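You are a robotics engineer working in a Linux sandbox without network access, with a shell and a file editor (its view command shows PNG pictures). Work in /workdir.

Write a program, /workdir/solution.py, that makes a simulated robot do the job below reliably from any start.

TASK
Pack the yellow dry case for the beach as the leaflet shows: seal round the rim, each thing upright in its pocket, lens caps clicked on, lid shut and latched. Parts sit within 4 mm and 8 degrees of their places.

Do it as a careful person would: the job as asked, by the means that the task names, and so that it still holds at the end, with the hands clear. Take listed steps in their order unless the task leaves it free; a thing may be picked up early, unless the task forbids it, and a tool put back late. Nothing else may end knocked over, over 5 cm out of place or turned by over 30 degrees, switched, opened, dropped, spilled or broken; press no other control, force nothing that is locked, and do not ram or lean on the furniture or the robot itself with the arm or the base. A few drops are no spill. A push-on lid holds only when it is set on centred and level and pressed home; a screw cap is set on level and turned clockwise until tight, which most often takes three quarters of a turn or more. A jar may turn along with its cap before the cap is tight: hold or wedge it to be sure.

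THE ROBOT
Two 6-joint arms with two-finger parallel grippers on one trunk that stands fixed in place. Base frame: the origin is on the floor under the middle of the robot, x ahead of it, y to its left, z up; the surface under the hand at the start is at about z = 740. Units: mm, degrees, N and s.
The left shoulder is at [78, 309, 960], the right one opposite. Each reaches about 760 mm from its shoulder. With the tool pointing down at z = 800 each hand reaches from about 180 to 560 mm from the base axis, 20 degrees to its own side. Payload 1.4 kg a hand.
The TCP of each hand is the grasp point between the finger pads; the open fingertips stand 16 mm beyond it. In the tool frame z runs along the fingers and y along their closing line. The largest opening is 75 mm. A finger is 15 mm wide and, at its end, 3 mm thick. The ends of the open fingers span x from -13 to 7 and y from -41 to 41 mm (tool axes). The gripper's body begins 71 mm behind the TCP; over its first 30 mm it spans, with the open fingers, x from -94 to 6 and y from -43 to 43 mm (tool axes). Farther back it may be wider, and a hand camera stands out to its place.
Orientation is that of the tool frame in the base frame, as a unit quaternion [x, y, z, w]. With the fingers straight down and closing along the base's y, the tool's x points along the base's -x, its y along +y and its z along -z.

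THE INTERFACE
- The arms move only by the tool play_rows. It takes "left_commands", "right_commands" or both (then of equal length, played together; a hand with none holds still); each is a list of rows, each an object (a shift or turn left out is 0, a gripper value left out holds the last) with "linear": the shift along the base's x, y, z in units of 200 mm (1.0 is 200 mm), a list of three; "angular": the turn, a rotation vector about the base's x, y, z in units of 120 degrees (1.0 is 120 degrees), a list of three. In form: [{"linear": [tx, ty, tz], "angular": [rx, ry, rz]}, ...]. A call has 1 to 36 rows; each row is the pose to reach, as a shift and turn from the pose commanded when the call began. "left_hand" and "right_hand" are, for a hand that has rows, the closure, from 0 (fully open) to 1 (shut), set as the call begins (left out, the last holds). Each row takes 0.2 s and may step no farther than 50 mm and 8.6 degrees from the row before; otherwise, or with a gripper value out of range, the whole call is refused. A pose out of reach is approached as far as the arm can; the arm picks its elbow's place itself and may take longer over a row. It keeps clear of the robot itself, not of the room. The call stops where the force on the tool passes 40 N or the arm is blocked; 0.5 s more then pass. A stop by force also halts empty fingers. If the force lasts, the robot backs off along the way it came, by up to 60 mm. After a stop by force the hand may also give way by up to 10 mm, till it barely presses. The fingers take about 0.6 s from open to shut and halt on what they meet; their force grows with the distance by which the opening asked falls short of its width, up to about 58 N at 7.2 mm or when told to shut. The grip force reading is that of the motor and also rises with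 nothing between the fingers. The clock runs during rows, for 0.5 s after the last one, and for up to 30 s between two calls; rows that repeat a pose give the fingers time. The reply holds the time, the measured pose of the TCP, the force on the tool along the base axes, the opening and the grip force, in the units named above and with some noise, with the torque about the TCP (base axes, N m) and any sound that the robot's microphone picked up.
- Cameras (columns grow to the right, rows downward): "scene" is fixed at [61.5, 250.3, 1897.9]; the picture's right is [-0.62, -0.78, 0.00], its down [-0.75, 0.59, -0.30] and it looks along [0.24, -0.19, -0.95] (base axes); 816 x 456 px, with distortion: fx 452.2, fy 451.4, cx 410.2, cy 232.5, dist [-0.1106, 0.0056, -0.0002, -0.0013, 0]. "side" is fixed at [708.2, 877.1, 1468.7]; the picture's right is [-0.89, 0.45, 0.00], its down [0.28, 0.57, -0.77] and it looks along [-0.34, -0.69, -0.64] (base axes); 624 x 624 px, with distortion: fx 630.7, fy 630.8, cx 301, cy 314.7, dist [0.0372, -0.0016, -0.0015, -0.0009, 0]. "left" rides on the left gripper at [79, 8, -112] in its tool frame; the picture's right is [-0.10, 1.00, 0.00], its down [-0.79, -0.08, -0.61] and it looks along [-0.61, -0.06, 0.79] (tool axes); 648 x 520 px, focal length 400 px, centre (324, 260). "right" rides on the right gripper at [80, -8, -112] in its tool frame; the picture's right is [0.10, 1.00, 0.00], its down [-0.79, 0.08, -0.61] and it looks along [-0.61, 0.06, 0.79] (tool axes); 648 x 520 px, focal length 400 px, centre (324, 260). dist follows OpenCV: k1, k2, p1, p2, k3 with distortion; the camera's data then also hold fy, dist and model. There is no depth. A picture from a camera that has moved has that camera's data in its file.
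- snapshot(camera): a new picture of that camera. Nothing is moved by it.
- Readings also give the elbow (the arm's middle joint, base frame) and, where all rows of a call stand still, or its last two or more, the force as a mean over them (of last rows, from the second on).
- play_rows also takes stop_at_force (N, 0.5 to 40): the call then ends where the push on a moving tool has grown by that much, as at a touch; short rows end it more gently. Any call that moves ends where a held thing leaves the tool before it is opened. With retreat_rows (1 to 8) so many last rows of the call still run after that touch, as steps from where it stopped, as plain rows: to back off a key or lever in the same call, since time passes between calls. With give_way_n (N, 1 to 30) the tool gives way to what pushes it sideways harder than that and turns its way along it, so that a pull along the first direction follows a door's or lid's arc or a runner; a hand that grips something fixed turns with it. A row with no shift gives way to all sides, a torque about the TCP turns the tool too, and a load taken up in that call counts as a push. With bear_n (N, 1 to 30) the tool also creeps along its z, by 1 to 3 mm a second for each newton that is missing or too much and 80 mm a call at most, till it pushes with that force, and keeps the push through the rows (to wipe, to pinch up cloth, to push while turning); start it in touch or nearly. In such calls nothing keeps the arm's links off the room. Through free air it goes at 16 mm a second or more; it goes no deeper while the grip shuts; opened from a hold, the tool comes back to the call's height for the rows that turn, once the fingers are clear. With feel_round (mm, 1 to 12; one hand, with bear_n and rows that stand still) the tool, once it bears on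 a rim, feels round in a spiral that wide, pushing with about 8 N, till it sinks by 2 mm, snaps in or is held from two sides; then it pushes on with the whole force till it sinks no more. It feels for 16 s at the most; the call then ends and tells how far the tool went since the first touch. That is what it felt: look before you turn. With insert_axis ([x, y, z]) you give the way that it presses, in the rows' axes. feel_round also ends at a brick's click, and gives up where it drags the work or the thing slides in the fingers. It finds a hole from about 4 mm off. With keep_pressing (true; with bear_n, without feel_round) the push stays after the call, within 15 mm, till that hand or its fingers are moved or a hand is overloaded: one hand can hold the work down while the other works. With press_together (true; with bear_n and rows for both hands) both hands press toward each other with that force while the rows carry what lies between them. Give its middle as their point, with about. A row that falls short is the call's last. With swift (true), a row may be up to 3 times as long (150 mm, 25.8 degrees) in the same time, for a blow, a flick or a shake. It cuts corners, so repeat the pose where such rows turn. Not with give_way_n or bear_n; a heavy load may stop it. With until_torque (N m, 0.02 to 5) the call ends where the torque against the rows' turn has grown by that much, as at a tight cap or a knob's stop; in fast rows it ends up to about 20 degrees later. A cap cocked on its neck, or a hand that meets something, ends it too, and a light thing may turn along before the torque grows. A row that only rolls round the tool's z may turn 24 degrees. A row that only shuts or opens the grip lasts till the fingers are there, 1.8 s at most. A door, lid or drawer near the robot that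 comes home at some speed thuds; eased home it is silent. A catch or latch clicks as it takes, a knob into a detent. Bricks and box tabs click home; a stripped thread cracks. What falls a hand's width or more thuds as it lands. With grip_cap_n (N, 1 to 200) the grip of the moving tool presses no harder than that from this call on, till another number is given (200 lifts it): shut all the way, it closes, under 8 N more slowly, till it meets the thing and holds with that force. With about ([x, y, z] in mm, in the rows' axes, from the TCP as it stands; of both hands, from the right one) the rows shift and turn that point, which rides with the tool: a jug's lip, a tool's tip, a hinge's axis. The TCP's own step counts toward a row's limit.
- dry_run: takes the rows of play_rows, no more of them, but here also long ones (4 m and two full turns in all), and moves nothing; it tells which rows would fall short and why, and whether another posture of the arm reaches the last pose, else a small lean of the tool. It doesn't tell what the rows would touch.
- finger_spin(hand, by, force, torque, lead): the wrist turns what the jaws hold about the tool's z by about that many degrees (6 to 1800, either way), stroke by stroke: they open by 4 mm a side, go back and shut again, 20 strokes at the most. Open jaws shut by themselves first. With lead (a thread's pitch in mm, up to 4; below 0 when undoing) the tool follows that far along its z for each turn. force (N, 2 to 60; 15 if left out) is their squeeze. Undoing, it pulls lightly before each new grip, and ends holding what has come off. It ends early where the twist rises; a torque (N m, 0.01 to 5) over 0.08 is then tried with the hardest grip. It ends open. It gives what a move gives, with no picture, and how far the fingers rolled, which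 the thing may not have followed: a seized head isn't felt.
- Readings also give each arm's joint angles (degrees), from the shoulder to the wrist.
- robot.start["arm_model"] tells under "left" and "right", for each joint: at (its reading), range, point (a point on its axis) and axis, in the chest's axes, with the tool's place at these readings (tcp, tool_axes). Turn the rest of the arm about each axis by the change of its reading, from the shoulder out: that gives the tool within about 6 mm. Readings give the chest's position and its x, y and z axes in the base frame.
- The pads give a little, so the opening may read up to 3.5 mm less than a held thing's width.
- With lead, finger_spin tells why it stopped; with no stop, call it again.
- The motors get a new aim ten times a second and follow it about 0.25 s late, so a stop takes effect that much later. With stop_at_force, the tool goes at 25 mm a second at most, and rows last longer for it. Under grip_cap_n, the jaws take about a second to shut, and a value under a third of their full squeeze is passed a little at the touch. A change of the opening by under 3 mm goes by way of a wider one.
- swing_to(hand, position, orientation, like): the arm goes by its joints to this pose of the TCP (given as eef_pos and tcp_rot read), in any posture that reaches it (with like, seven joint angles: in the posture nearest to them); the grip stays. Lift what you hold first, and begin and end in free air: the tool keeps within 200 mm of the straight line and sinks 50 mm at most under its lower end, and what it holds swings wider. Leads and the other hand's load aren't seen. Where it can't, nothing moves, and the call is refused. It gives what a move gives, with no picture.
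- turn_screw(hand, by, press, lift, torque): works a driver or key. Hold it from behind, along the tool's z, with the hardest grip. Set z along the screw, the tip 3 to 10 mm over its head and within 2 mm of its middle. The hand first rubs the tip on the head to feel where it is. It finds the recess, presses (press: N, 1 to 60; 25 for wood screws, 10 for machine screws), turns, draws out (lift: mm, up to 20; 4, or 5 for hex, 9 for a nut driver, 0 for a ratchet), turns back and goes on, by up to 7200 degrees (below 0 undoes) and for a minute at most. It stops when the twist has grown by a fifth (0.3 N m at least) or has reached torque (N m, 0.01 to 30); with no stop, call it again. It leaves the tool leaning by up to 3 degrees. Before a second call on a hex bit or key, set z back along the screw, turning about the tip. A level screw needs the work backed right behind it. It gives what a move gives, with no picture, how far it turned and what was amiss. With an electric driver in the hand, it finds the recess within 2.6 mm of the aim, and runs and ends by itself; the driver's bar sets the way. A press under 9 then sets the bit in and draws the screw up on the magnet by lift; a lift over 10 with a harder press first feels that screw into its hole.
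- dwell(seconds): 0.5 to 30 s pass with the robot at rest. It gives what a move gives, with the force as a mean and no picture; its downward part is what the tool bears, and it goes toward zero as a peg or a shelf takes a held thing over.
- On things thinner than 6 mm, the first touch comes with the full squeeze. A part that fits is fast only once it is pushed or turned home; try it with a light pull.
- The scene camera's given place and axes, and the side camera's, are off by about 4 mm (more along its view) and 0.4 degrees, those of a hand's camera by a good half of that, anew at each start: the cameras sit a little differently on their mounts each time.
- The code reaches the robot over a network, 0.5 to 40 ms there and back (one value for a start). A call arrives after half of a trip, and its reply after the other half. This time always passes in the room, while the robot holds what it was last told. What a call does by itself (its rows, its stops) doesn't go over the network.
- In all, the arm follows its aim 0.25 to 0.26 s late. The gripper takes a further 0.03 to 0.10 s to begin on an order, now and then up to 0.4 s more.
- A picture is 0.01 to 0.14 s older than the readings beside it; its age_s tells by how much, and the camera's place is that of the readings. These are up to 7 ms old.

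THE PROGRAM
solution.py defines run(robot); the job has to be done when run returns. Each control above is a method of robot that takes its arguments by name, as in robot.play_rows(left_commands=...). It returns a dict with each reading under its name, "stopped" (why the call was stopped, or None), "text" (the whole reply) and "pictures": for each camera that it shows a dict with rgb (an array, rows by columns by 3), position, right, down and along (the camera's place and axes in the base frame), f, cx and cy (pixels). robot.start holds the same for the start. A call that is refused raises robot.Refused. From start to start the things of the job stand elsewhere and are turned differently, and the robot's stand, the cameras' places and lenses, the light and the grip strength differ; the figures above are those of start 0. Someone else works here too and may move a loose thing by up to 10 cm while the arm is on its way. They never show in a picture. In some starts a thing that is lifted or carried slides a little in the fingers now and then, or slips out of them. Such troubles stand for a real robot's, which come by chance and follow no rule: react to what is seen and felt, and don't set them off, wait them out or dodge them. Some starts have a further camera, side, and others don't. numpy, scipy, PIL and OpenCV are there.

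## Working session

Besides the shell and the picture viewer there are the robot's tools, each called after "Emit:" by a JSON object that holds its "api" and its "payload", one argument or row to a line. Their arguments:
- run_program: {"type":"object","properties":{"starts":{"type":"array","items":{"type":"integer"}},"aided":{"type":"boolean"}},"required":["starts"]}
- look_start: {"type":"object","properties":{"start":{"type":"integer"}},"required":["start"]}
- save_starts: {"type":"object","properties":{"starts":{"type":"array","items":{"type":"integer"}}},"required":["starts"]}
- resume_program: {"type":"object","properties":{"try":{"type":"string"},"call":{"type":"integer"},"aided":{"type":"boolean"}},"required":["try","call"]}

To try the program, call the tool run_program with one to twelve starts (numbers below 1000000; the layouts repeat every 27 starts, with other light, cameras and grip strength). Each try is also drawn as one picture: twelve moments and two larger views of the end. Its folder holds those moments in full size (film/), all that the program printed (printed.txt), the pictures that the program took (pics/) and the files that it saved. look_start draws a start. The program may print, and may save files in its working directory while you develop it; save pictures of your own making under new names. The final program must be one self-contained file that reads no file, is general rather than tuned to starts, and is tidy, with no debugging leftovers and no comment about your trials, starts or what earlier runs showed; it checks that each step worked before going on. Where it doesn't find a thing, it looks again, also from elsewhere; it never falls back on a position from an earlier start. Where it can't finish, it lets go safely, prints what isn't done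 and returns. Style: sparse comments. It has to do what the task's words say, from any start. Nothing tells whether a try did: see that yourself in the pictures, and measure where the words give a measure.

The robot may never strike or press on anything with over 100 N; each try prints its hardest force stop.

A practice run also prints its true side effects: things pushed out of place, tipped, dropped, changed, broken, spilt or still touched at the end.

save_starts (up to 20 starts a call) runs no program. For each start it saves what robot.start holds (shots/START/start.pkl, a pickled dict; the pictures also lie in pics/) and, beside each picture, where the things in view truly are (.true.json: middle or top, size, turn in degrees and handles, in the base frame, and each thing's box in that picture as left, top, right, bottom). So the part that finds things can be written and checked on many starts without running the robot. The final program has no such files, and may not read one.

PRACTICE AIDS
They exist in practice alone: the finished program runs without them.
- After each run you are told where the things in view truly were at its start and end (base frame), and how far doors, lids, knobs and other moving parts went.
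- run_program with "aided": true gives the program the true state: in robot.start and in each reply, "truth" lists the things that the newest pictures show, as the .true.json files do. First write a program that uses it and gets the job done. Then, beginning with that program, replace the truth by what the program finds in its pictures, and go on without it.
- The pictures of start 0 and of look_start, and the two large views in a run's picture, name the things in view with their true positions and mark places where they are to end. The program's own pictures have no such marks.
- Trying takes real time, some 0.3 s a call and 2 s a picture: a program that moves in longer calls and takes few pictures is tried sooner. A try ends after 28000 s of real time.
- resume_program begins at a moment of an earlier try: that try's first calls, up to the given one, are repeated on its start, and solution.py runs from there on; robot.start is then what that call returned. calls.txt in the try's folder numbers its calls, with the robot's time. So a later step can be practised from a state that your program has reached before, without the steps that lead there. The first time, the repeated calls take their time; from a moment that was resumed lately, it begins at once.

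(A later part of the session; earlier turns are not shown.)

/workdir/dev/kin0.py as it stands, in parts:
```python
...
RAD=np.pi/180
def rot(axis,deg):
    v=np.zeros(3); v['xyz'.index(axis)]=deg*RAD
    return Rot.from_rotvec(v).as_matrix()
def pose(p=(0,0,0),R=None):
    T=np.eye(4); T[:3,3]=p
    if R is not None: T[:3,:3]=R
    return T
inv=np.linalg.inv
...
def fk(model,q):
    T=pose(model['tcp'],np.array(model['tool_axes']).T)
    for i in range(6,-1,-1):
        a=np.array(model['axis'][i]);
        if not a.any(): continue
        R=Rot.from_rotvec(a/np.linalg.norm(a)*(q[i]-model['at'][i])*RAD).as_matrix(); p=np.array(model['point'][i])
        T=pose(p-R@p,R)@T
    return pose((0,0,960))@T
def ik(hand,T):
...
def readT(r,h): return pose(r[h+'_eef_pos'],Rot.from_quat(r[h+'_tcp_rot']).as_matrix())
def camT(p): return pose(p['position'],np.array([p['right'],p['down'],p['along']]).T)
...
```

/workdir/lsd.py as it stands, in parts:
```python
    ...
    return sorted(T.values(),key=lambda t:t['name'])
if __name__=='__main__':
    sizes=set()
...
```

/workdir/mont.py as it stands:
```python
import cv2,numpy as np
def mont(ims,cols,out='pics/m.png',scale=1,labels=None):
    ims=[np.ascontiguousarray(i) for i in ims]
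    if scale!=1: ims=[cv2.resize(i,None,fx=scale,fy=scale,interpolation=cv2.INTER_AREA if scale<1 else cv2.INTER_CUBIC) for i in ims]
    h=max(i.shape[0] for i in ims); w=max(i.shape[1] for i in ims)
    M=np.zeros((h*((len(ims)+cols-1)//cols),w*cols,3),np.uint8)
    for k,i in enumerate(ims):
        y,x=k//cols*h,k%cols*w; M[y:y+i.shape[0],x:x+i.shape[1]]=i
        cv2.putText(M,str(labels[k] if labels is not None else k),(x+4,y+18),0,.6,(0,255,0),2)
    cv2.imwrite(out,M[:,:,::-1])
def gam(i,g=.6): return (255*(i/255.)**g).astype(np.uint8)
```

Emit:
{"api": "run_program", "payload": {
  "starts": [0],
  "aided": true
}}

```text
start 0: the program ran to its end; ended at 200 s after 154 calls; force stops 0; side effects: none; picture: runs/005_start0/film.png
truly, at the start (base frame, mm): dry case middle [398.0, 46.0, 766.0], turned -91.0 degrees; wide lens middle [245.0, 548.0, 767.0], turned 92.0 degrees; macro lens middle [226.0, 334.0, 771.0], turned 72.0 degrees; spare phone middle [454.0, -234.0, 779.0], turned -86.0 degrees; camera card middle [402.0, -197.0, 762.0], turned -86.0 degrees; camera card middle [408.0, -277.0, 762.0], turned -86.0 degrees; orange power bank middle [305.0, -352.0, 769.0], turned -176.0 degrees; spare battery middle [236.0, -144.0, 766.0], turned -131.0 degrees; spare battery middle [314.0, -295.0, 766.0], turned -33.0 degrees; spare battery middle [235.0, -210.0, 766.0], turned -91.0 degrees; pocket card reader middle [337.0, -180.0, 763.0], turned -18.0 degrees; silica gel canister middle [253.0, -292.0, 763.0], turned 80.0 degrees; case seal middle [451.0, 449.0, 746.0], turned -96.0 degrees; large lens cap middle [207.0, 452.0, 746.0], turned -17.0 degrees; small lens cap middle [212.0, 246.0, 746.0], turned 169.0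 degrees; right dry case latch middle [271.0, -19.0, 769.0], turned to 65.0 degrees (shut 0.0, open 65.0)
truly, at the end (base frame, mm): dry case middle [398.0, 46.0, 766.0], turned -91.0 degrees; wide lens middle [245.0, 548.0, 767.0], turned 92.0 degrees; macro lens middle [226.0, 334.0, 771.0], turned 72.0 degrees; spare phone middle [454.0, -234.0, 779.0], turned -86.0 degrees; camera card middle [402.0, -197.0, 762.0], turned -86.0 degrees; camera card middle [408.0, -277.0, 762.0], turned -86.0 degrees; orange power bank middle [305.0, -352.0, 769.0], turned -176.0 degrees; spare battery middle [236.0, -144.0, 766.0], turned -131.0 degrees; spare battery middle [314.0, -295.0, 766.0], turned -33.0 degrees; spare battery middle [235.0, -210.0, 766.0], turned -91.0 degrees; pocket card reader middle [337.0, -180.0, 763.0], turned -18.0 degrees; silica gel canister middle [253.0, -292.0, 763.0], turned 80.0 degrees; case seal middle [451.0, 449.0, 746.0], turned -96.0 degrees; large lens cap middle [207.0, 452.0, 746.0], turned -17.0 degrees; small lens cap middle [212.0, 246.0, 746.0], turned 169.0 degrees; slotted block middle [429.0, -235.0, 749.0], turned -86.0 degrees
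truly, parts that move: right dry case latch turns from 0 (shut) to 65 (open) degrees: 65 at the start, 65 to 65 on the way, 65 at the end; dry case lid turns from 0 (shut) to 122 (open) degrees: 122 at the start, 122 to 122 on the way, 122 at the end; left dry case latch turns from 0 (shut) to 65 (open) degrees: 65 at the start, 65 to 65 on the way, 65 at the end
```

```bash
ls /workdir/runs; df -h /workdir
```

```text
003_start0
004_start0
005_start0
Filesystem      Size  Used Avail Use% Mounted on
/dev/vda        252G  1.7G   80G   3% /
```

```bash
cd /workdir; cat > t.py <<'E'
exec(open('dev/kin0.py').read())
from mont import *
np.set_printoptions(precision=2,suppress=True,linewidth=150)
D=pickle.load(open('runs/005_start0/log.pkl','rb'));L=D['log']
E=[]
for r in L:
    if r['kind']=='rows':
        h=r['hand'];T=readT(r,h)
        E.append(np.r_[T[:3,3]-r['cmd'][:3,3],Rot.from_matrix(T[:3,:3]@r['cmd'][:3,:3].T).as_rotvec()/RAD,r[h+'_wrist_force']])
E=np.array(E);print(E[2:12]);print(E.mean(0),E.std(0),abs(E).max(0))
print(L[0]['text'][:200],L[0]['pictures'],[k for k in L[0]])
print([(r[r['cam']+'_grip_width'],r[r['cam']+'_grip_force']) for r in L if r.get('tag')=='sil'])
print([t for r in L if r.get('truth') for t in r['truth'] if t['name'] in('slotted block','leaflet')][:1])
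mont([gam(r['pic']['rgb'][::-1,::-1]) for r in L if r.get('tag')=='other']+[gam(r['pic']['rgb'][::-1,::-1]) for r in L if r.get('tag')=='sil'][7:],4,scale=.7)
E
python3 t.py; grep -h leaflet runs/003_start0/printed.txt | head -1;  grep -h -o '{"name": "leaflet[^}]*}' shots/*/pics/*.true.json | head -3
```

```text
[[-0.3  -0.6   1.9  -0.2   0.09  0.09 -1.4   0.7  -0.6 ]
 [ 0.5  -1.1   0.16  0.09 -0.02  0.   -2.8   1.9   1.4 ]
 [-0.28 -0.45 -0.79  0.07  0.21  0.21  1.   -2.2  -0.1 ]
 [ 1.76  0.79  1.12  0.19 -0.11  0.09 -5.1   4.5  -0.9 ]
 [ 0.12  0.39 -0.98  0.07  0.26 -0.08  0.3  -0.8   1.1 ]
 [ 0.06 -0.25 -0.46 -0.12  0.04 -0.09 -6.1   6.9  -0.9 ]
 [ 1.92 -0.28  0.78  0.09 -0.34 -0.28  3.   -0.8   0.3 ]
 [-0.84 -1.86  0.63 -0.25  0.18 -0.28 -0.6  -0.7   0.9 ]
 [-0.05  0.56 -0.29  0.16  0.2   0.17  0.5   1.1  -1.3 ]
 [ 1.26 -0.09  0.91  0.18 -0.34 -0.22 -6.2   3.1   0.  ]]
[-0.02  0.03 -0.04  0.    0.07 -0.06 -0.51  0.01 -0.12] [1.04 0.92 0.82 0.12 0.21 0.2  2.76 2.41 1.15] [3.   2.   2.07 0.25 0.51 0.49 6.9  8.6  2.9 ]
t: 2.0
left_eef_pos: [299.9, 450.5, 1019.7]
left_tcp_rot: [-0.248, 0.934, 0.067, 0.247]
left_wrist_force: [2.7, 0.1, 1.6]
left_torque: [0.03, 0.04, 0.02]
left_grip_width: 75.0
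left_grip_force: 0.1
lef [] ['stopped', 'text', 't', 'left_eef_pos', 'left_tcp_rot', 'left_wrist_force', 'left_torque', 'left_grip_width', 'left_grip_force', 'left_joint angles', 'left_elbow', 'right_eef_pos', 'right_tcp_rot', 'right_wrist_force', 'right_torque', 'right_grip_width', 'right_grip_force', 'right_joint angles', 'right_elbow', "left joints allow a turn about the tool's z of", 'chest position', 'chest axes', 'truth', 'pictures', 'kind', 'hand', 'cmd', 'kw']
[(75.0, 0.0), (60.0, 0.1), (45.0, 0.1), (30.0, 0.0), (15.0, 0.1), (0.0, 44.7), (75.0, 0.1), (60.0, 0.0), (45.0, 0.1), (30.0, 0.1), (15.0, 0.1), (0.0, 44.5)]
[{'name': 'slotted block', 'centre': [429.0, -235.0, 749.0], 'size': [160.0, 90.0, 18.0], 'yaw': -86.0, 'tilt': 0, 'foot_top_z': [740.0, 758.0]}]
```

View /workdir/pics/m.png

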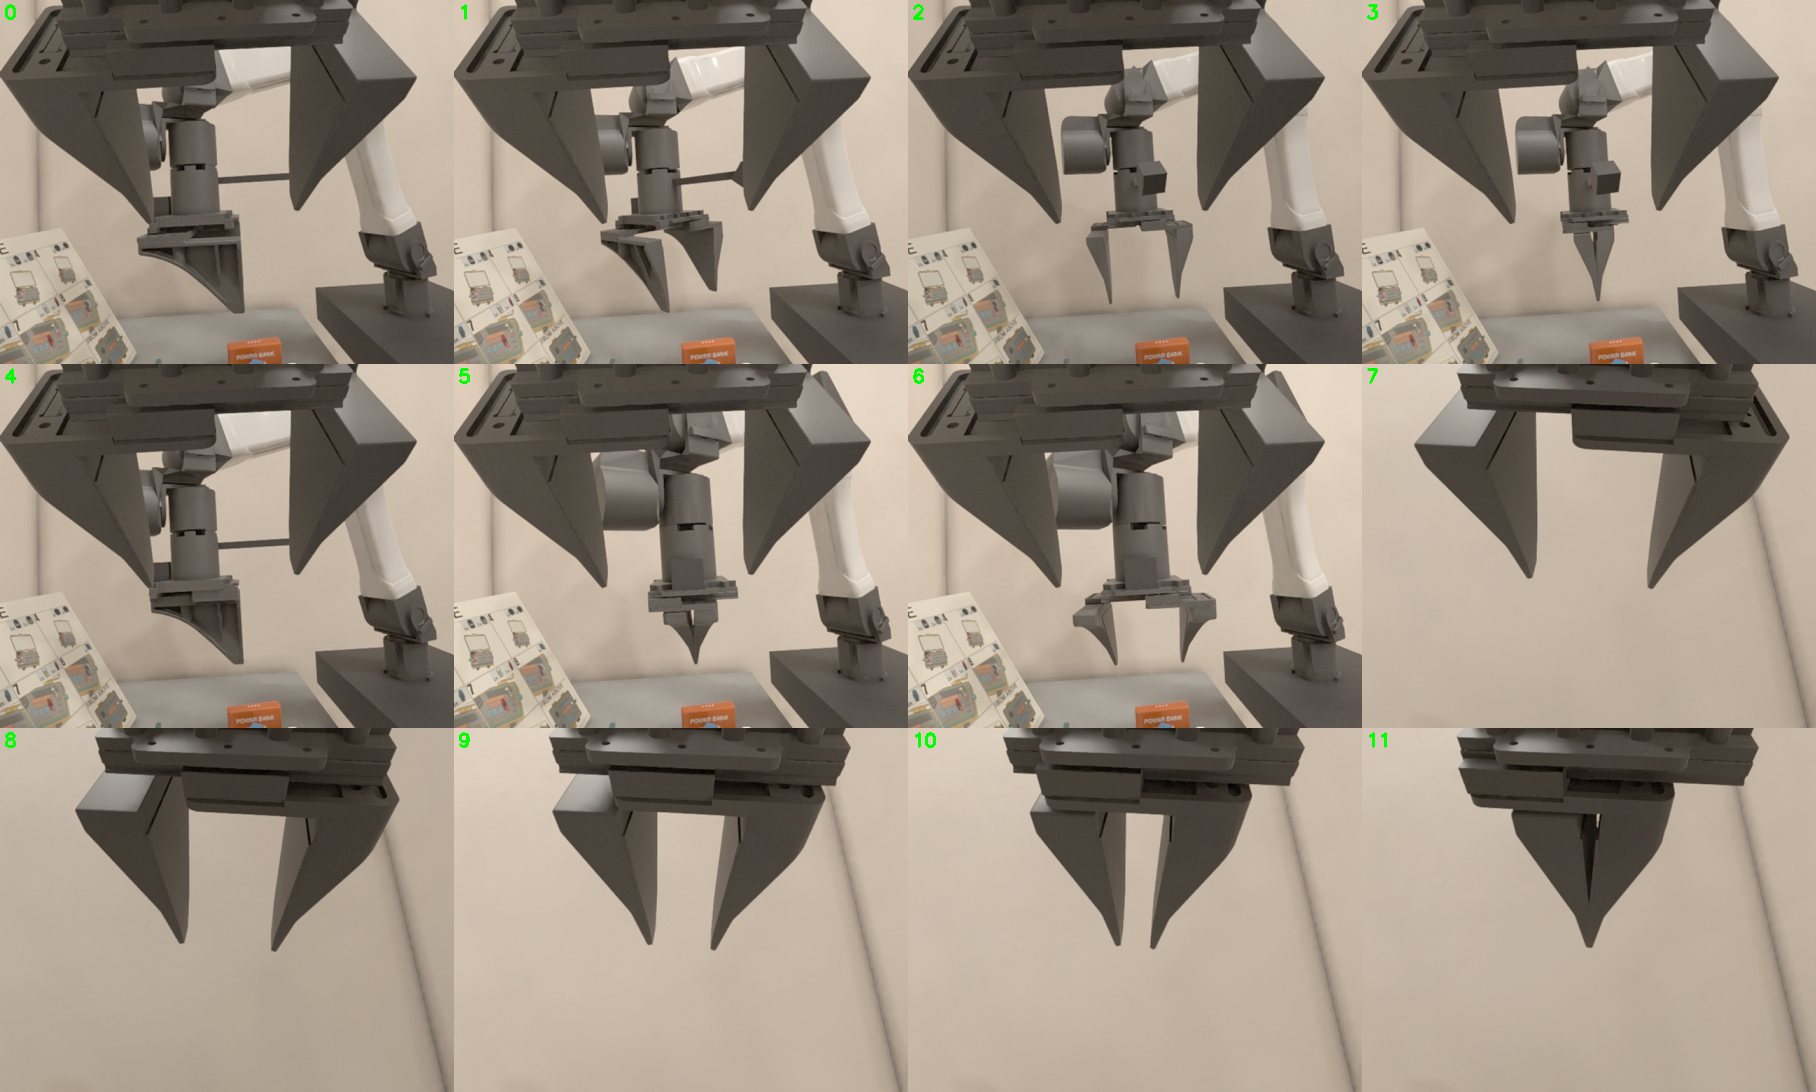

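```bash
cd /workdir; cat > t.py <<'E'
exec(open('dev/kin0.py').read())
from mont import *
np.set_printoptions(precision=2,suppress=True,linewidth=150)
D=pickle.load(open('runs/005_start0/log.pkl','rb'));L=D['log']
for h in ('left','right'):
    M=np.array([inv(readT(r,h))@camT(r['pic']) for r in L if r.get('cam')==h])
    print(M.mean(0)[:3].round(4).tolist(),M.std(0)[:3,3])
S=[r for r in L if r.get('tag')=='sil']
for r in (S[6],S[9]):
    g=r['pic']['rgb'].astype(float); m=((g[...,0]<85)|(g[...,0]-g[...,2]<12)).astype('u1')
    c=max(cv2.findContours(m,cv2.RETR_EXTERNAL,cv2.CHAIN_APPROX_NONE)[0],key=len)
    print(cv2.approxPolyDP(c,1.5,True)[:,0].tolist())
O=[r for r in L if r.get('tag')=='other']
ims=[]
for r,pl in ((O[0],0),(O[2],1)):
    T=inv(camT(r['pic']))@readT(r,'right')
    u,v=np.meshgrid(np.arange(-170,130,.4),np.arange(-290,50,.4))
    P=np.stack([u,u*0+45,v,u*0+1] if pl==0 else [u*0,u,v,u*0+1],-1)@T.T
    o=gam(cv2.remap(r['pic']['rgb'],(P[...,0]/P[...,2]*400.5+324).astype('f4'),(P[...,1]/P[...,2]*400.5+260).astype('f4'),cv2.INTER_CUBIC),.5)
    for a in range(-160,130,20):
        for b in range(-280,50,20): cv2.circle(o,(int((a+170)/.4),int((b+290)/.4)),2 if a==0 or b==0 else 1,(255,0,0),-1)
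    ims.append(o)
mont(ims,2,scale=.8)
E
python3 t.py
```

```text
[[-0.0973, -0.7871, -0.6091, 79.8604], [0.9953, -0.0771, -0.0593, 7.7597], [-0.0003, -0.612, 0.7909, -111.6219]] [0.28 0.3  0.26]
[[0.0975, -0.787, -0.6092, 79.5036], [0.9952, 0.0768, 0.0602, -7.8992], [-0.0006, -0.6122, 0.7907, -112.2544]] [0.31 0.27 0.19]
[[0, 419], [62, 504], [72, 510], [90, 511], [89, 519], [483, 519], [477, 509], [483, 505], [512, 506], [513, 510], [504, 519], [518, 519], [515, 505], [511, 504], [506, 491], [507, 486], [504, 475], [497, 465], [497, 457], [487, 453], [487, 450], [492, 446], [492, 443], [513, 413], [517, 411], [520, 404], [544, 405], [545, 407], [553, 405], [554, 407], [603, 408], [604, 403], [586, 375], [463, 260], [429, 215], [424, 218], [418, 241], [417, 297], [420, 452], [310, 447], [308, 445], [311, 408], [302, 399], [286, 396], [197, 392], [195, 384], [213, 277], [219, 226], [217, 199], [211, 197], [173, 241], [84, 306], [52, 334], [0, 406]]
[[82, 490], [92, 508], [89, 519], [482, 519], [482, 514], [476, 509], [479, 506], [511, 506], [505, 490], [505, 481], [496, 464], [496, 456], [428, 452], [425, 440], [431, 434], [432, 428], [436, 425], [437, 428], [437, 423], [442, 417], [440, 416], [446, 415], [449, 409], [451, 411], [458, 408], [456, 405], [459, 403], [460, 405], [462, 401], [466, 403], [469, 401], [504, 403], [506, 399], [494, 370], [395, 257], [369, 210], [365, 211], [360, 239], [358, 398], [356, 400], [261, 395], [260, 386], [277, 257], [280, 204], [276, 202], [250, 245], [153, 342], [117, 419], [123, 437], [103, 438], [102, 446], [96, 453], [90, 466], [90, 473]]
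```

View /workdir/pics/m.png

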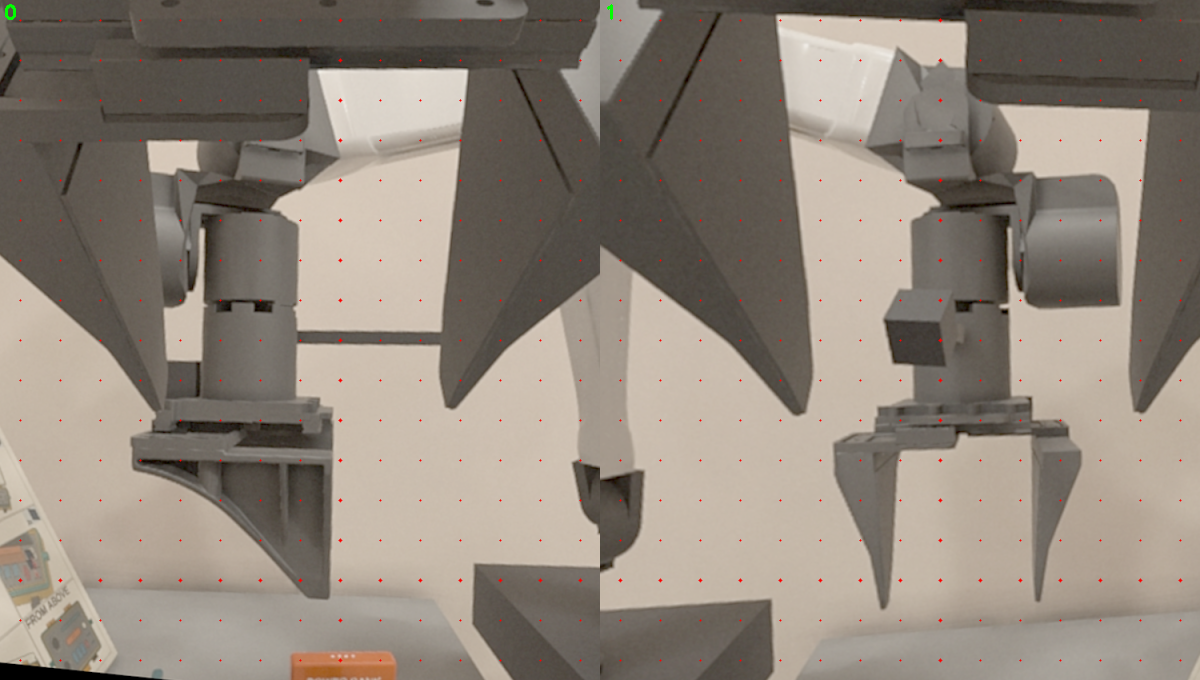

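```bash
cd /workdir; cat > dev/vis0.py <<'E'
F=400.5;CC=np.array([324,260.])-.5
def mount(h):
    s=1 if h=='right' else -1
    R=Rot.from_matrix([[.0974*s,-.787,-.6092],[.9952,.077*s,.0597*s],[0,-.6121,.7908]]).as_matrix()
    return pose((79.7,-7.8*s,-111.9),R)
def app(T,P): return np.asarray(P)@T[:3,:3].T+T[:3,3]
def proj(P): return P[...,:2]/P[...,2:]*F+CC
def expo(v): return pose(v[:3],Rot.from_rotvec(np.array(v[3:])*RAD).as_matrix())
def logo(T): return np.r_[T[:3,3],Rot.from_matrix(T[:3,:3]).as_rotvec()/RAD]
FING=[(16,-4,2.5),(-7,-22,6),(-50,-65,21),(-62,-90,22)]
def gmask(h,g,d=5):
    m=np.zeros((520,648),'u1'); M=inv(mount(h))
    for s in (-1,1):
        for a,b in zip(FING,FING[1:]):
            P=[(x,s*(g/2+y),z) for z,x0,t in (a,b) for x in (x0,6) for y in (0,t)]
            cv2.fillConvexPoly(m,cv2.convexHull(proj(app(M,P)).round().astype('i4')),1)
    m[388:]=1
    return cv2.dilate(m,np.ones((2*d+1,2*d+1),'u1'))
def rect(cx,cy,a,b,z,step=3,end=1.5):
    out=[]
    for o,t,e,l in (((1,0),(0,1),a,b),((-1,0),(0,1),a,b),((0,1),(1,0),b,a),((0,-1),(1,0),b,a)):
        n=step[0 if o[0] else 1] if isinstance(step,tuple) else max(1,int(2*l/step))
        for k in (np.arange(n)+.5)/n*2-1:
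            u=k*(l-end)
            out.append([cx+o[0]*e+t[0]*u,cy+o[1]*e+t[1]*u,z,*t,0,*o,0])
    return np.array(out)
def circ(cx,cy,r,z,n):
    a=np.arange(n)*2*np.pi/n;c,s=np.cos(a),np.sin(a);o=a*0
    return np.c_[cx+r*c,cy+r*s,z+o,-s,c,o,c,s,o]
def normals(T,E):
    P=app(T,E[:,:3]);u=proj(P);t=proj(P+E[:,3:6]@T[:3,:3].T*.1)-u;o=proj(P+E[:,6:9]@T[:3,:3].T*.1)-u
    n=t[:,::-1]*[1,-1];n/=np.linalg.norm(n,axis=1)[:,None]+1e-12
    return u,n*np.where((n*o).sum(1)<0,-1,1)[:,None]
def measure(img,u,n,W,rng):
    k=np.arange(-rng-1,rng+1.01,.5);t=n[:,::-1]*[1,-1]
    p=0
    for a in (-1,0,1):
        xy=(u[:,None]+k[None,:,None]*n[:,None]+a*t[:,None]).astype('f4')
        p=p+cv2.remap(img,xy[...,0],xy[...,1],cv2.INTER_CUBIC,borderMode=cv2.BORDER_REPLICATE)/3
    g=((p[:,4:]-p[:,:-4])*W[:,None]).sum(2);k=k[2:-2]
    pk=(g[:,1:-1]>=g[:,2:])&(g[:,1:-1]>g[:,:-2])
    i=(np.sqrt(np.maximum(g[:,1:-1],0))*pk*np.exp(-.5*(k[1:-1]/rng)**2)).argmax(1)+1;j=np.arange(len(u))
    a,b,c=g[j,i-1],g[j,i],g[j,i+1]
    return k[i]+.25*np.clip((a-c)/(a-2*b+c-1e-6),-1,1),b*pk[j,i-1]
E
cat > fitcase.py <<'E'
for f in ('kin0','vis0'): exec(open(f'dev/{f}.py').read())
from mont import *
import sys
np.set_printoptions(precision=2,suppress=True,linewidth=150)
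PAR=dict(ix=125,iy=81,ox=129,oy=85,bx=137,by=93,zl=47,ze=36,zf=36,zp=8,
 x0=-85,y0=39,r0=29,x1=-85,y1=-40,r1=25,x2=97,y2=12,r2=13.5,
 x3=36,y3=55,a3=67.5,b3=6,x4=15,y4=12,a4=48.5,b4=12,x5=-28,x6=1,x7=30,y5=-42,a5=10.5,b5=19.5,x8=61,y8=-42,a8=8,b8=14.5,x9=97,y9=-23,y10=-54,a9=13.5,b9=2.3)
LUM=np.array([.6,.4,0]);YEL=np.array([.6,.3,-.7]);BLU=np.array([-.3,.4,.8])
def model(p,cam,vis=None):
    Es=[];V=[]
    def add(E,W,v=True): Es.append(np.c_[E,np.tile(W,(len(E),1))]);V.append(np.ones(len(E),bool)&v)
    def at(E,z): return E[:,:2]+(cam[:2]-E[:,:2])*((z-E[:,2])/(cam[2]-E[:,2]))[:,None]
    def lip(E): return (abs(at(E,p['zl']))<[p['ix']-2,p['iy']-2]).all(1)
    def face(E): d=cam-E[:,:3];return (d*E[:,6:9]).sum(1)/d[:,2]
    for i in range(3):
        c=p[f'x{i}'],p[f'y{i}'];r=p[f'r{i}']
        E=circ(*c,r,p['zf'],[50,44,26][i]);add(E,LUM,lip(E))
        E=circ(*c,r,p['zp'],20);add(E,-BLU,lip(E)&(np.linalg.norm(at(E,p['zf'])-c,axis=1)<r-3))
    for x,y,s,n in ((3,3,3,(3,30)),(4,4,4,(7,24)),(5,5,5,(10,6)),(6,5,5,(10,6)),(7,5,5,(10,6)),(8,8,8,(8,4)),(9,9,9,(1,8)),(9,10,9,(1,8))):
        c=p[f'x{x}'],p[f'y{y}'];a,b=p[f'a{s}'],p[f'b{s}']
        E=rect(*c,a,b,p['zf'],n);add(E,LUM,lip(E))
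        E=rect(*c,a,b,p['zp'],n)[::2];add(E,-BLU,lip(E)&(abs(at(E,p['zf'])-c)<[a-2,b-2]).all(1))
    E=rect(0,0,p['ix'],p['iy'],p['zl'],(25,40),10);add(E,YEL,face(E)>.03)
    E=rect(0,0,p['ix'],p['iy'],p['zf'],(25,40),10);add(E,YEL,(face(E)<-.2)&lip(E))
    E=rect(0,0,p['bx'],p['by'],0,(25,40),16);add(E,-YEL,(face(E)>.1)&(E[:,7]<.5)&(abs(abs(E[:,0])-68)>35))
    E=rect(0,0,p['bx'],p['by'],p['ze'],(25,40),16);add(E,-YEL,(face(E)<-.03)&(face(E)>-.5)&(E[:,7]<.5)&(abs(abs(E[:,0])-68)>25))
    E=rect(0,0,p['ox'],p['oy'],p['zl'],(25,40),16);add(E,-YEL,(face(E)<-.9)&(E[:,7]<.5)&(abs(abs(E[:,0])-68)>25))
    E=np.vstack(Es)
    return (E,np.concatenate(V)) if vis is None else E[vis]
def visible(p,T,m):
    E,v=model(p,inv(T)[:3,3]);u=proj(app(T,E[:,:3]))
    v&=(u>4).all(1)&(u<[643,515]).all(1)&(app(T,E[:,:3])[:,2]>30)
    v[v]=m[u[v,1].astype(int),u[v,0].astype(int)]==0
    return E[v],v
def coarse(img,m,p,T):
    b=cv2.GaussianBlur(img,(0,0),2.5);gx,gy=cv2.Sobel(b,-1,1,0),cv2.Sobel(b,-1,0,1)
    E,v=visible(p,T,m*0);E=E[::2];best=(-1,)
    G=[]
    for w in (LUM,YEL):
        g=np.dstack([gx@w,gy@w]);g=g/(np.linalg.norm(g,axis=2,keepdims=True)+15)*(1-m)[...,None];G.append(np.pad(g,((130,130),(130,130),(0,0))).astype('f4'))
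    G=np.array(G);E=E[abs(E[:,11])<.75];ch=(abs(E[:,11])>.5).astype(int);sg=np.sign(E[:,9])
    for rz in np.arange(-6,6.1,1.5):
        T1=expo([0,0,0,0,0,rz])@T;u,n=normals(T1,E);u=u.round().astype(int)+130
        S=sum(G[c,y-48:y+49:3,x-48:x+49:3]@(nn*s) for (x,y),nn,c,s in zip(u,n,ch,sg))
        i,j=np.unravel_index(S.argmax(),S.shape)
        if S.max()>best[0]: best=(S.max(),u-130+[j*3-48,i*3-48],T1)
    from scipy.optimize import least_squares
    d=least_squares(lambda d:(proj(app(expo([0,0,0,*d])@best[2],E[:,:3]))-best[1]).ravel(),np.zeros(3)).x
    return expo([0,0,0,*d])@best[2]
def lin(img,m,p,T,rng):
    E,v=visible(p,T,m);u,n=normals(T,E);r,s=measure(img,u,n,E[:,9:],rng)
    P=app(T,E[:,:3]);J=np.array([((proj(app(expo(d*1e-3),P))-u)*n).sum(1)*1e3 for d in np.eye(6)]).T
    return E,v,u,n,r,np.clip(s/12,0,1),J
def refine(img,m,p,T,rs):
    for rng in rs:
        E,v,u,n,r,w0,J=lin(img,m,p,T,rng);d=np.zeros(6)
        for sc in (1,.5,.25,.2):
            w=w0/(1+((r-J@d)/(sc*rng))**2)**2;d=np.linalg.solve(J.T@(J*w[:,None])+.05*np.eye(6),J.T@(w*r))
        T=expo(d)@T
    return T,np.mean((abs(r-J@d)<1)&(w0>.3))
def load(run):
    D=pickle.load(open(f'runs/{run}/log.pkl','rb'));c=[t for t in D['start']['truth'] if t['name']=='dry case'][0]
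    return D,[r for r in D['log'] if r.get('tag')=='case'],pose(c['centre'][:2]+[740],rot('z',c['yaw']))
if __name__=='__main__':
    D,L,C=load('005_start0');p=dict(PAR);K=list(p)
    I=[r['pic']['rgb'].astype('f4') for r in L];M=[gmask(r['cam'],75) for r in L];Ts=[]
    for r,img,m in zip(L,I,M):
        T=coarse(img,m,p,inv(camT(r['pic']))@C);T,q=refine(img,m,p,T,(14,10,8,6,5));Ts.append(T)
    for rng in (8,6,5,4,3,3,3):
        H=np.eye(len(K))*.1;b=np.zeros(len(K));Q=[]
        for i,(img,m) in enumerate(zip(I,M)):
            Ts[i],q=refine(img,m,p,Ts[i],(8,rng,rng));T=Ts[i];Q.append(q)
            E,v,u,n,r,w,J=lin(img,m,p,T,rng);w=w/(1+(r/(.3*rng))**2)**2;cam=inv(T)[:3,3]
            if i==0: dE=[model({**p,k:p[k]+.01},cam)[0][:,:3]-model(p,cam)[0][:,:3] for k in K]
            A=np.array([((proj(app(T,E[:,:3]+d[v]))-u)*n).sum(1)*100 for d in dE]).T
            A=A-J@np.linalg.solve(J.T@(J*w[:,None]),J.T@(A*w[:,None]));H+=A.T@(A*w[:,None]);b+=A.T@(w*r)
        H[K.index('bx'),K.index('bx')]+=1e6
        for k,d in zip(K,np.linalg.solve(H,b)): p[k]+=d
    print(np.array(Q));print({k:round(float(v),2) for k,v in p.items()})
    pickle.dump((p,Ts),open('case.pkl','wb'))
    ims=[]
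    for i in (0,5,30,40):
        o=gam(L[i]['pic']['rgb']);E,v,u,n,r,w,J=lin(I[i],M[i],p,Ts[i],3)
        for a,e,ww in zip(u,r,w): cv2.circle(o,tuple(a.round().astype(int)),1,(0,255,0) if abs(e)<1 and ww>.3 else (255,0,0),-1)
        cv2.drawContours(o,cv2.findContours(gmask(L[i]['cam'],75,0),1,1)[0],-1,(0,0,255));ims.append(o[:400])
    mont(ims,2)
E
time python3 fitcase.py
```

```text
[0.95 0.95 0.99 0.99 0.99 0.95 0.97 0.94 0.92 0.99 0.95 0.93 0.99 0.94 0.99 0.99 0.99 0.99 1.   0.95 0.98 0.95 0.95 0.92 0.94 0.96 0.97 0.97 0.96
 0.95 0.94 0.95 0.95 0.97 0.96 0.94 0.97 0.97 0.96 0.95 0.97 0.94 0.97 0.96 0.97 0.94 1.   0.97]
{'ix': 124.99, 'iy': 81.95, 'ox': 128.77, 'oy': 85.53, 'bx': 137.0, 'by': 93.95, 'zl': 44.08, 'ze': 27.5, 'zf': 28.87, 'zp': 5.41, 'x0': -83.87, 'y0': 39.08, 'r0': 28.34, 'x1': -83.88, 'y1': -40.82, 'r1': 24.37, 'x2': 98.0, 'y2': 11.16, 'r2': 12.82, 'x3': 38.06, 'y3': 55.1, 'a3': 66.74, 'b3': 5.34, 'x4': 16.07, 'y4': 11.13, 'a4': 47.86, 'b4': 11.41, 'x5': -26.92, 'x6': 2.07, 'x7': 31.06, 'y5': -43.8, 'a5': 9.9, 'b5': 18.87, 'x8': 62.02, 'y8': -43.77, 'a8': 7.38, 'b8': 13.84, 'x9': 97.98, 'y9': -23.82, 'y10': -55.79, 'a9': 12.84, 'b9': 1.67}
real	0m17.343s
user	0m17.903s
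sys	0m0.728s
```

View /workdir/pics/m.png

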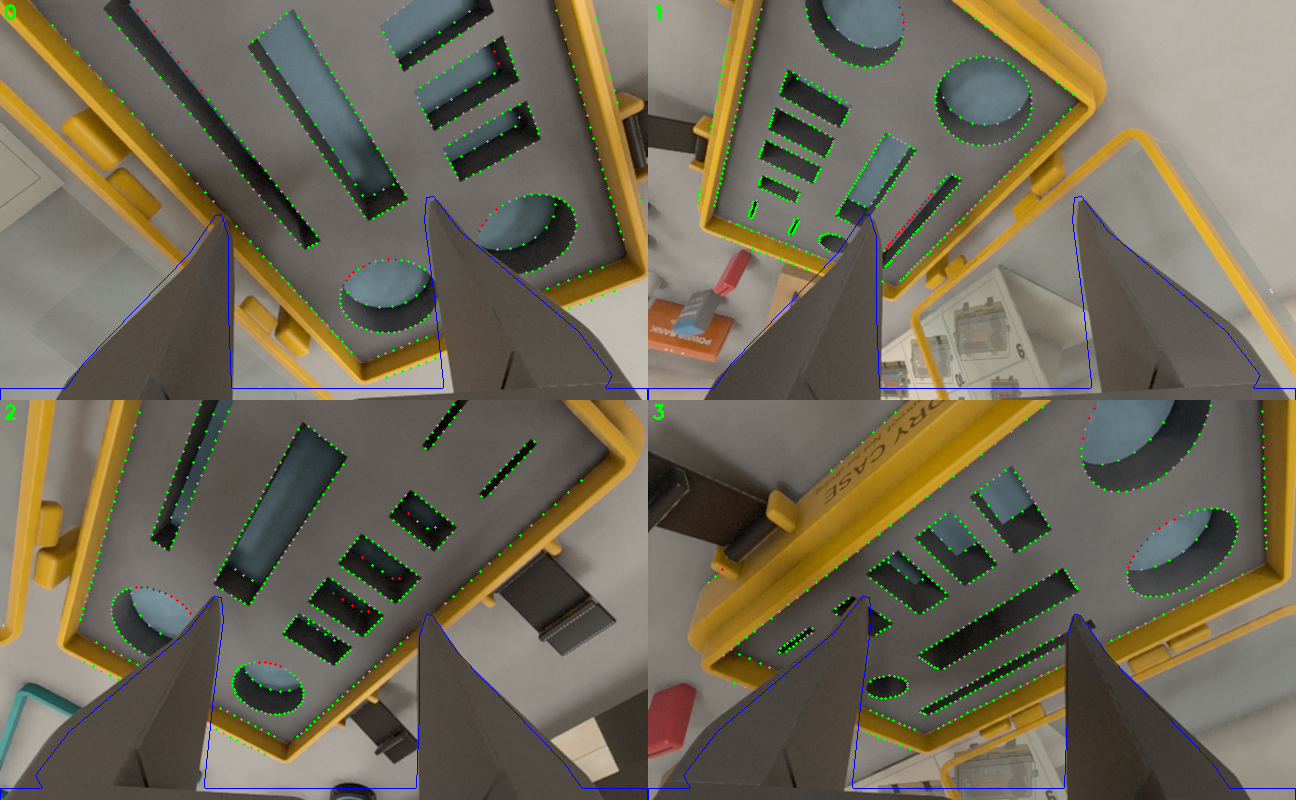

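```bash
cd /workdir; cat > armerr.py <<'E'
from fitcase import *
from scipy.optimize import least_squares
D,L,C=load('005_start0');p,Ts=pickle.load(open('case.pkl','rb'))
J6=[0,1,3,4,5,6]
for h in ('left','right'):
    R=[(r,T) for r,T in zip(L,Ts) if r['cam']==h];prev=None
    for r,T in R:
        a=camT(r['pic'])@inv(mount(h));b=C@inv(T)@inv(mount(h));q=ik(h,a)[J6];q2=ik(h,b)
        if h=='right': print(q.round().astype(int),'' if prev is None else ''.join('+' if v>0 else '-' for v in q-prev),q2[J6]-q if q2 is not None else '',(b[:3,3]-a[:3,3]).round(1),logo(b@inv(a))[3:].round(1))
        prev=q
    m=D['start']['arm_model'][h];Q=np.array([ik(h,camT(r['pic'])@inv(mount(h))) for r,T in R])
    def res(x):
        o=[]
        for q,(r,T) in zip(Q,R):
            d=np.zeros(7);d[J6]=x[:6]
            o.append(logo(inv(fk(m,q+d))@C@expo([x[6],x[7],x[8],0,0,x[9]])@inv(T)@inv(mount(h))@expo(x[10:16]))*[1,1,1,4,4,4])
        return np.r_[np.ravel(o),x[:6]*.1,x[6:10],x[10:13]*.5,x[13:16]*4]
    s=least_squares(res,np.zeros(16));print(h,s.x,s.fun[:len(R)*6].reshape(-1,6).std(0)/[1,1,1,4,4,4])
E
python3 armerr.py
```

```text
left [-0.9   0.42  1.18 -1.03 -0.96  1.17 -0.01 -0.    0.99 -0.07 -1.97  2.02  0.15 -0.03 -0.15 -0.02] [0.85 0.56 0.94 0.17 0.12 0.14]
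[ 59  47  54  67 104  39]  [-0.53 -0.23  2.91 -1.57 -0.17  3.75] [ -0.2  -3.8 -11.5] [ 0.3  0.8 -4.1]
[46 40 65 56 89 20] --+--- [-0.88  0.61  1.32 -0.43 -0.38  3.75] [  0.3  -4.8 -10.7] [-0.1  2.2 -4.3]
[ 46  35  79  58 103  87] +-++++ [-0.86  0.65  1.2  -0.86 -0.2   3.62] [ 4.1 -4.7 -9.9] [ 0.3  0.6 -4.3]
[ 40  25 107  19  88 -28] --+--- [-0.75  1.39  0.41 -0.35 -0.65  3.63] [ -3.   -4.3 -12.5] [ 0.7  2.7 -3.6]
[ 44   8 113  40  82 -28] +-++-+ [-1.11  0.88  1.2  -0.62 -0.29  3.5 ] [ -2.1  -6.6 -10.5] [-0.3  2.4 -4.3]
[ 45  45  69  61  66 -90] ++-+-- [-0.91  0.81  0.87  0.17  0.16  3.76] [ -0.9 -12.  -10.7] [-2.3  2.5 -4.4]
[ 51  37  83  49  90 -71] +-+-++ [-0.93  0.78  1.23 -0.49 -0.26  3.75] [ -1.8 -10.8 -12. ] [-0.6  1.7 -4.6]
[ 27  21  90  64  75 -94] --++-- [-0.71  0.88  0.97 -0.51  0.07  3.96] [ -3.2  -7.3 -10.3] [-0.9  2.2 -4.5]
[44 22 94 52 92 70] +++-++ [-1.09  0.76  1.03 -0.63 -0.18  3.64] [ 4.2 -4.6 -9.1] [-0.1  1.3 -4.6]
[ 47  37  87  29 108  52] ++--+- [-1.05  0.93  0.87 -0.86 -0.74  3.53] [  3.   -4.7 -11.1] [ 1.6  1.5 -3.8]
[ 47  29  93  45 101  10] --++-- [-0.92  0.95  0.97 -0.8  -0.43  3.62] [ -0.4  -4.1 -11. ] [ 0.5  1.2 -4.3]
[ 52  27  91  59  95 -84] +--+-- [-1.13  0.63  1.51 -0.77 -0.23  3.75] [ -0.8 -11.6 -10.8] [-0.6  0.9 -4.9]
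[ 48  17 108  36 112  41] --+-++ [-0.93  0.9   1.31 -1.48 -0.66  3.28] [  1.   -2.7 -11.3] [ 1.5  0.9 -3.6]
[46 41 66 75 92 73] -+-+-+ [-0.7   0.49  1.43 -0.91  0.13  3.85] [ 3.5 -3.2 -9.8] [-0.8  0.4 -4.5]
[ 53  24  92  54  90 -15] +-+--- [-0.96  0.6   1.54 -0.72 -0.08  3.76] [ -1.5  -7.1 -10.3] [-0.7  1.4 -4.7]
[49 45 68 51 81  0] -+---+ [-0.59  0.67  1.15 -0.25 -0.13  3.77] [ -2.4  -5.3 -10.1] [-0.9  2.2 -4.2]
[ 52  33  94  40 105  88] +-+-++ [-1.09  0.91  1.04 -0.98 -0.26  3.46] [  5.   -6.  -10.5] [ 0.5  0.8 -4.3]
[25 28 81 58 80 28] ---+-- [-0.9   1.37 -0.17  0.21 -0.4   3.8 ] [ 2.3 -2.1 -7.5] [ 0.2  2.4 -4.5]
[41 40 63 67 90 51] ++-+++ [-0.66  0.83  0.74 -0.23 -0.24  3.85] [ 1.8 -2.2 -9.2] [-0.2  1.6 -4.4]
[ 42  42  62  64  77 -12] ++---- [-0.84  0.79  0.88 -0.02 -0.18  3.83] [-1.4 -5.6 -9.3] [-1.   2.4 -4.5]
[ 40  27  96  31  84 -37] --+-+- [-0.9   1.21  0.55 -0.19 -0.76  3.64] [ -2.9  -5.7 -12.3] [ 0.4  3.  -3.9]
[ 47  23  88  65  85 -78] +--++- [-1.09  0.57  1.5  -0.59 -0.2   3.71] [ -1.7 -10.2 -10.2] [-1.   1.5 -4.8]
[ 31  22  91  65  76 -77] --+--+ [-0.81  0.94  0.77 -0.32 -0.01  3.83] [-2.9 -6.9 -8.9] [-1.1  2.  -4.5]
[51 51 58 64 94 65] ++--++ [-0.9   0.57  1.35 -0.68 -0.07  3.79] [  3.9  -5.2 -10.4] [-0.4  1.  -4.6]
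right [-0.78  0.59  0.68  0.08 -0.05  4.71 -0.21  0.05  1.37 -0.9  -0.23 -0.7  -1.66  0.07 -0.02  0.01] [0.87 0.61 0.67 0.15 0.11 0.15]
```

```bash
cd /workdir; cat > t.py <<'E'
import json,pickle
from mont import *
from collections import defaultdict
G=defaultdict(list)
for s in range(27):
    st=pickle.load(open(f'shots/{s}/start.pkl','rb'))
    for h in ('left','right'):
        for t in json.load(open(f'shots/{s}/pics/000_{h}.true.json'))['things']:
            b=t.get('box')
            if not b or min(b)<8 or b[2]>640 or b[3]>330 or 'dry' in t['name'] or 'seal' in t['name']: continue
            if b[3]>200 and not(225<b[0] and b[2]<425): continue
            c=(b[0]+b[2])/2,(b[1]+b[3])/2;n=max(b[2]-b[0],b[3]-b[1])+14
            G[t['name']].append(cv2.resize(gam(cv2.getRectSubPix(st['pictures'][h]['rgb'],(n,n),c)[::-1,::-1],.75),(150,150),interpolation=cv2.INTER_CUBIC))
print({k:len(v) for k,v in G.items()})
mont([i for k,v in G.items() for i in v[:(10 if 'batt' in k else 5)]],10)
E
python3 t.py
```

```text
{'camera card': 11, 'orange power bank': 3, 'spare battery': 27, 'pocket card reader': 8, 'silica gel canister': 7, 'small lens cap': 11, 'large lens cap': 11, 'macro lens': 12, 'wide lens': 1}
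```

View /workdir/pics/m.png

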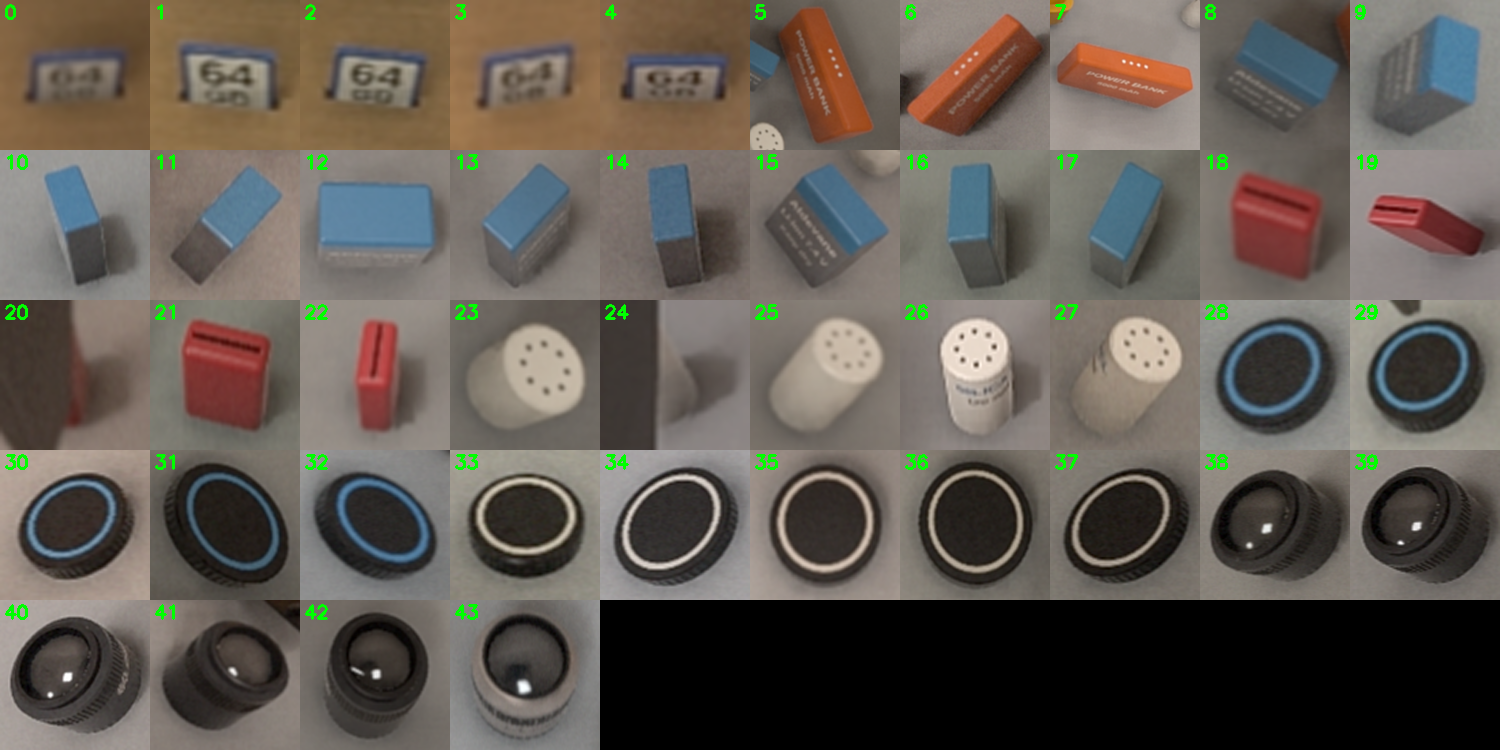

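```bash
cd /workdir; cat >> dev/vis0.py <<'E'
def project(pic,P):
    P=app(inv(camT(pic)),P);x,y=P[...,0]/P[...,2],P[...,1]/P[...,2];k1,k2,p1,p2,k3=pic.get('dist',np.zeros(5));r=np.minimum(x*x+y*y,2.5)
    d=1+r*(k1+r*(k2+r*k3))
    return np.stack([(x*d+2*p1*x*y+p2*(r+2*x*x))*pic['f']+pic['cx']-.5,(y*d+p1*(r+2*y*y)+2*p2*x*y)*pic.get('fy',pic['f'])+pic['cy']-.5],-1)
def planeview(pic,T,xr,yr,res,grid=20):
    u,v=np.meshgrid(np.arange(*xr,res),np.arange(yr[1],yr[0],-res));p=project(pic,app(T,np.dstack([u,v,u*0]))).astype('f4')
    o=(255*(cv2.remap(pic['rgb'],p[...,0],p[...,1],cv2.INTER_CUBIC)/255)**.65).astype('u1')
    if grid:
      for a in range(-2000,2000,grid):
        for b in range(-2000,2000,grid): cv2.circle(o,(round((a-xr[0])/res),round((yr[1]-b)/res)),2 if a%(5*grid)==0 and b%(5*grid)==0 else 1,(255,0,0),-1)
    return o
E
cat > t.py <<'E'
from fitcase import *
ims=[]
for s in (0,1,3,9,11,13,18,20,22):
    st=pickle.load(open(f'shots/{s}/start.pkl','rb'))
    ims.append(planeview(st['pictures']['scene'],pose((0,0,740),rot('z',-90)),(-900,800),(-50,1150),3,100))
mont(ims,3,labels=(0,1,3,9,11,13,18,20,22))
E
python3 t.py
```

```text
(no output)
```

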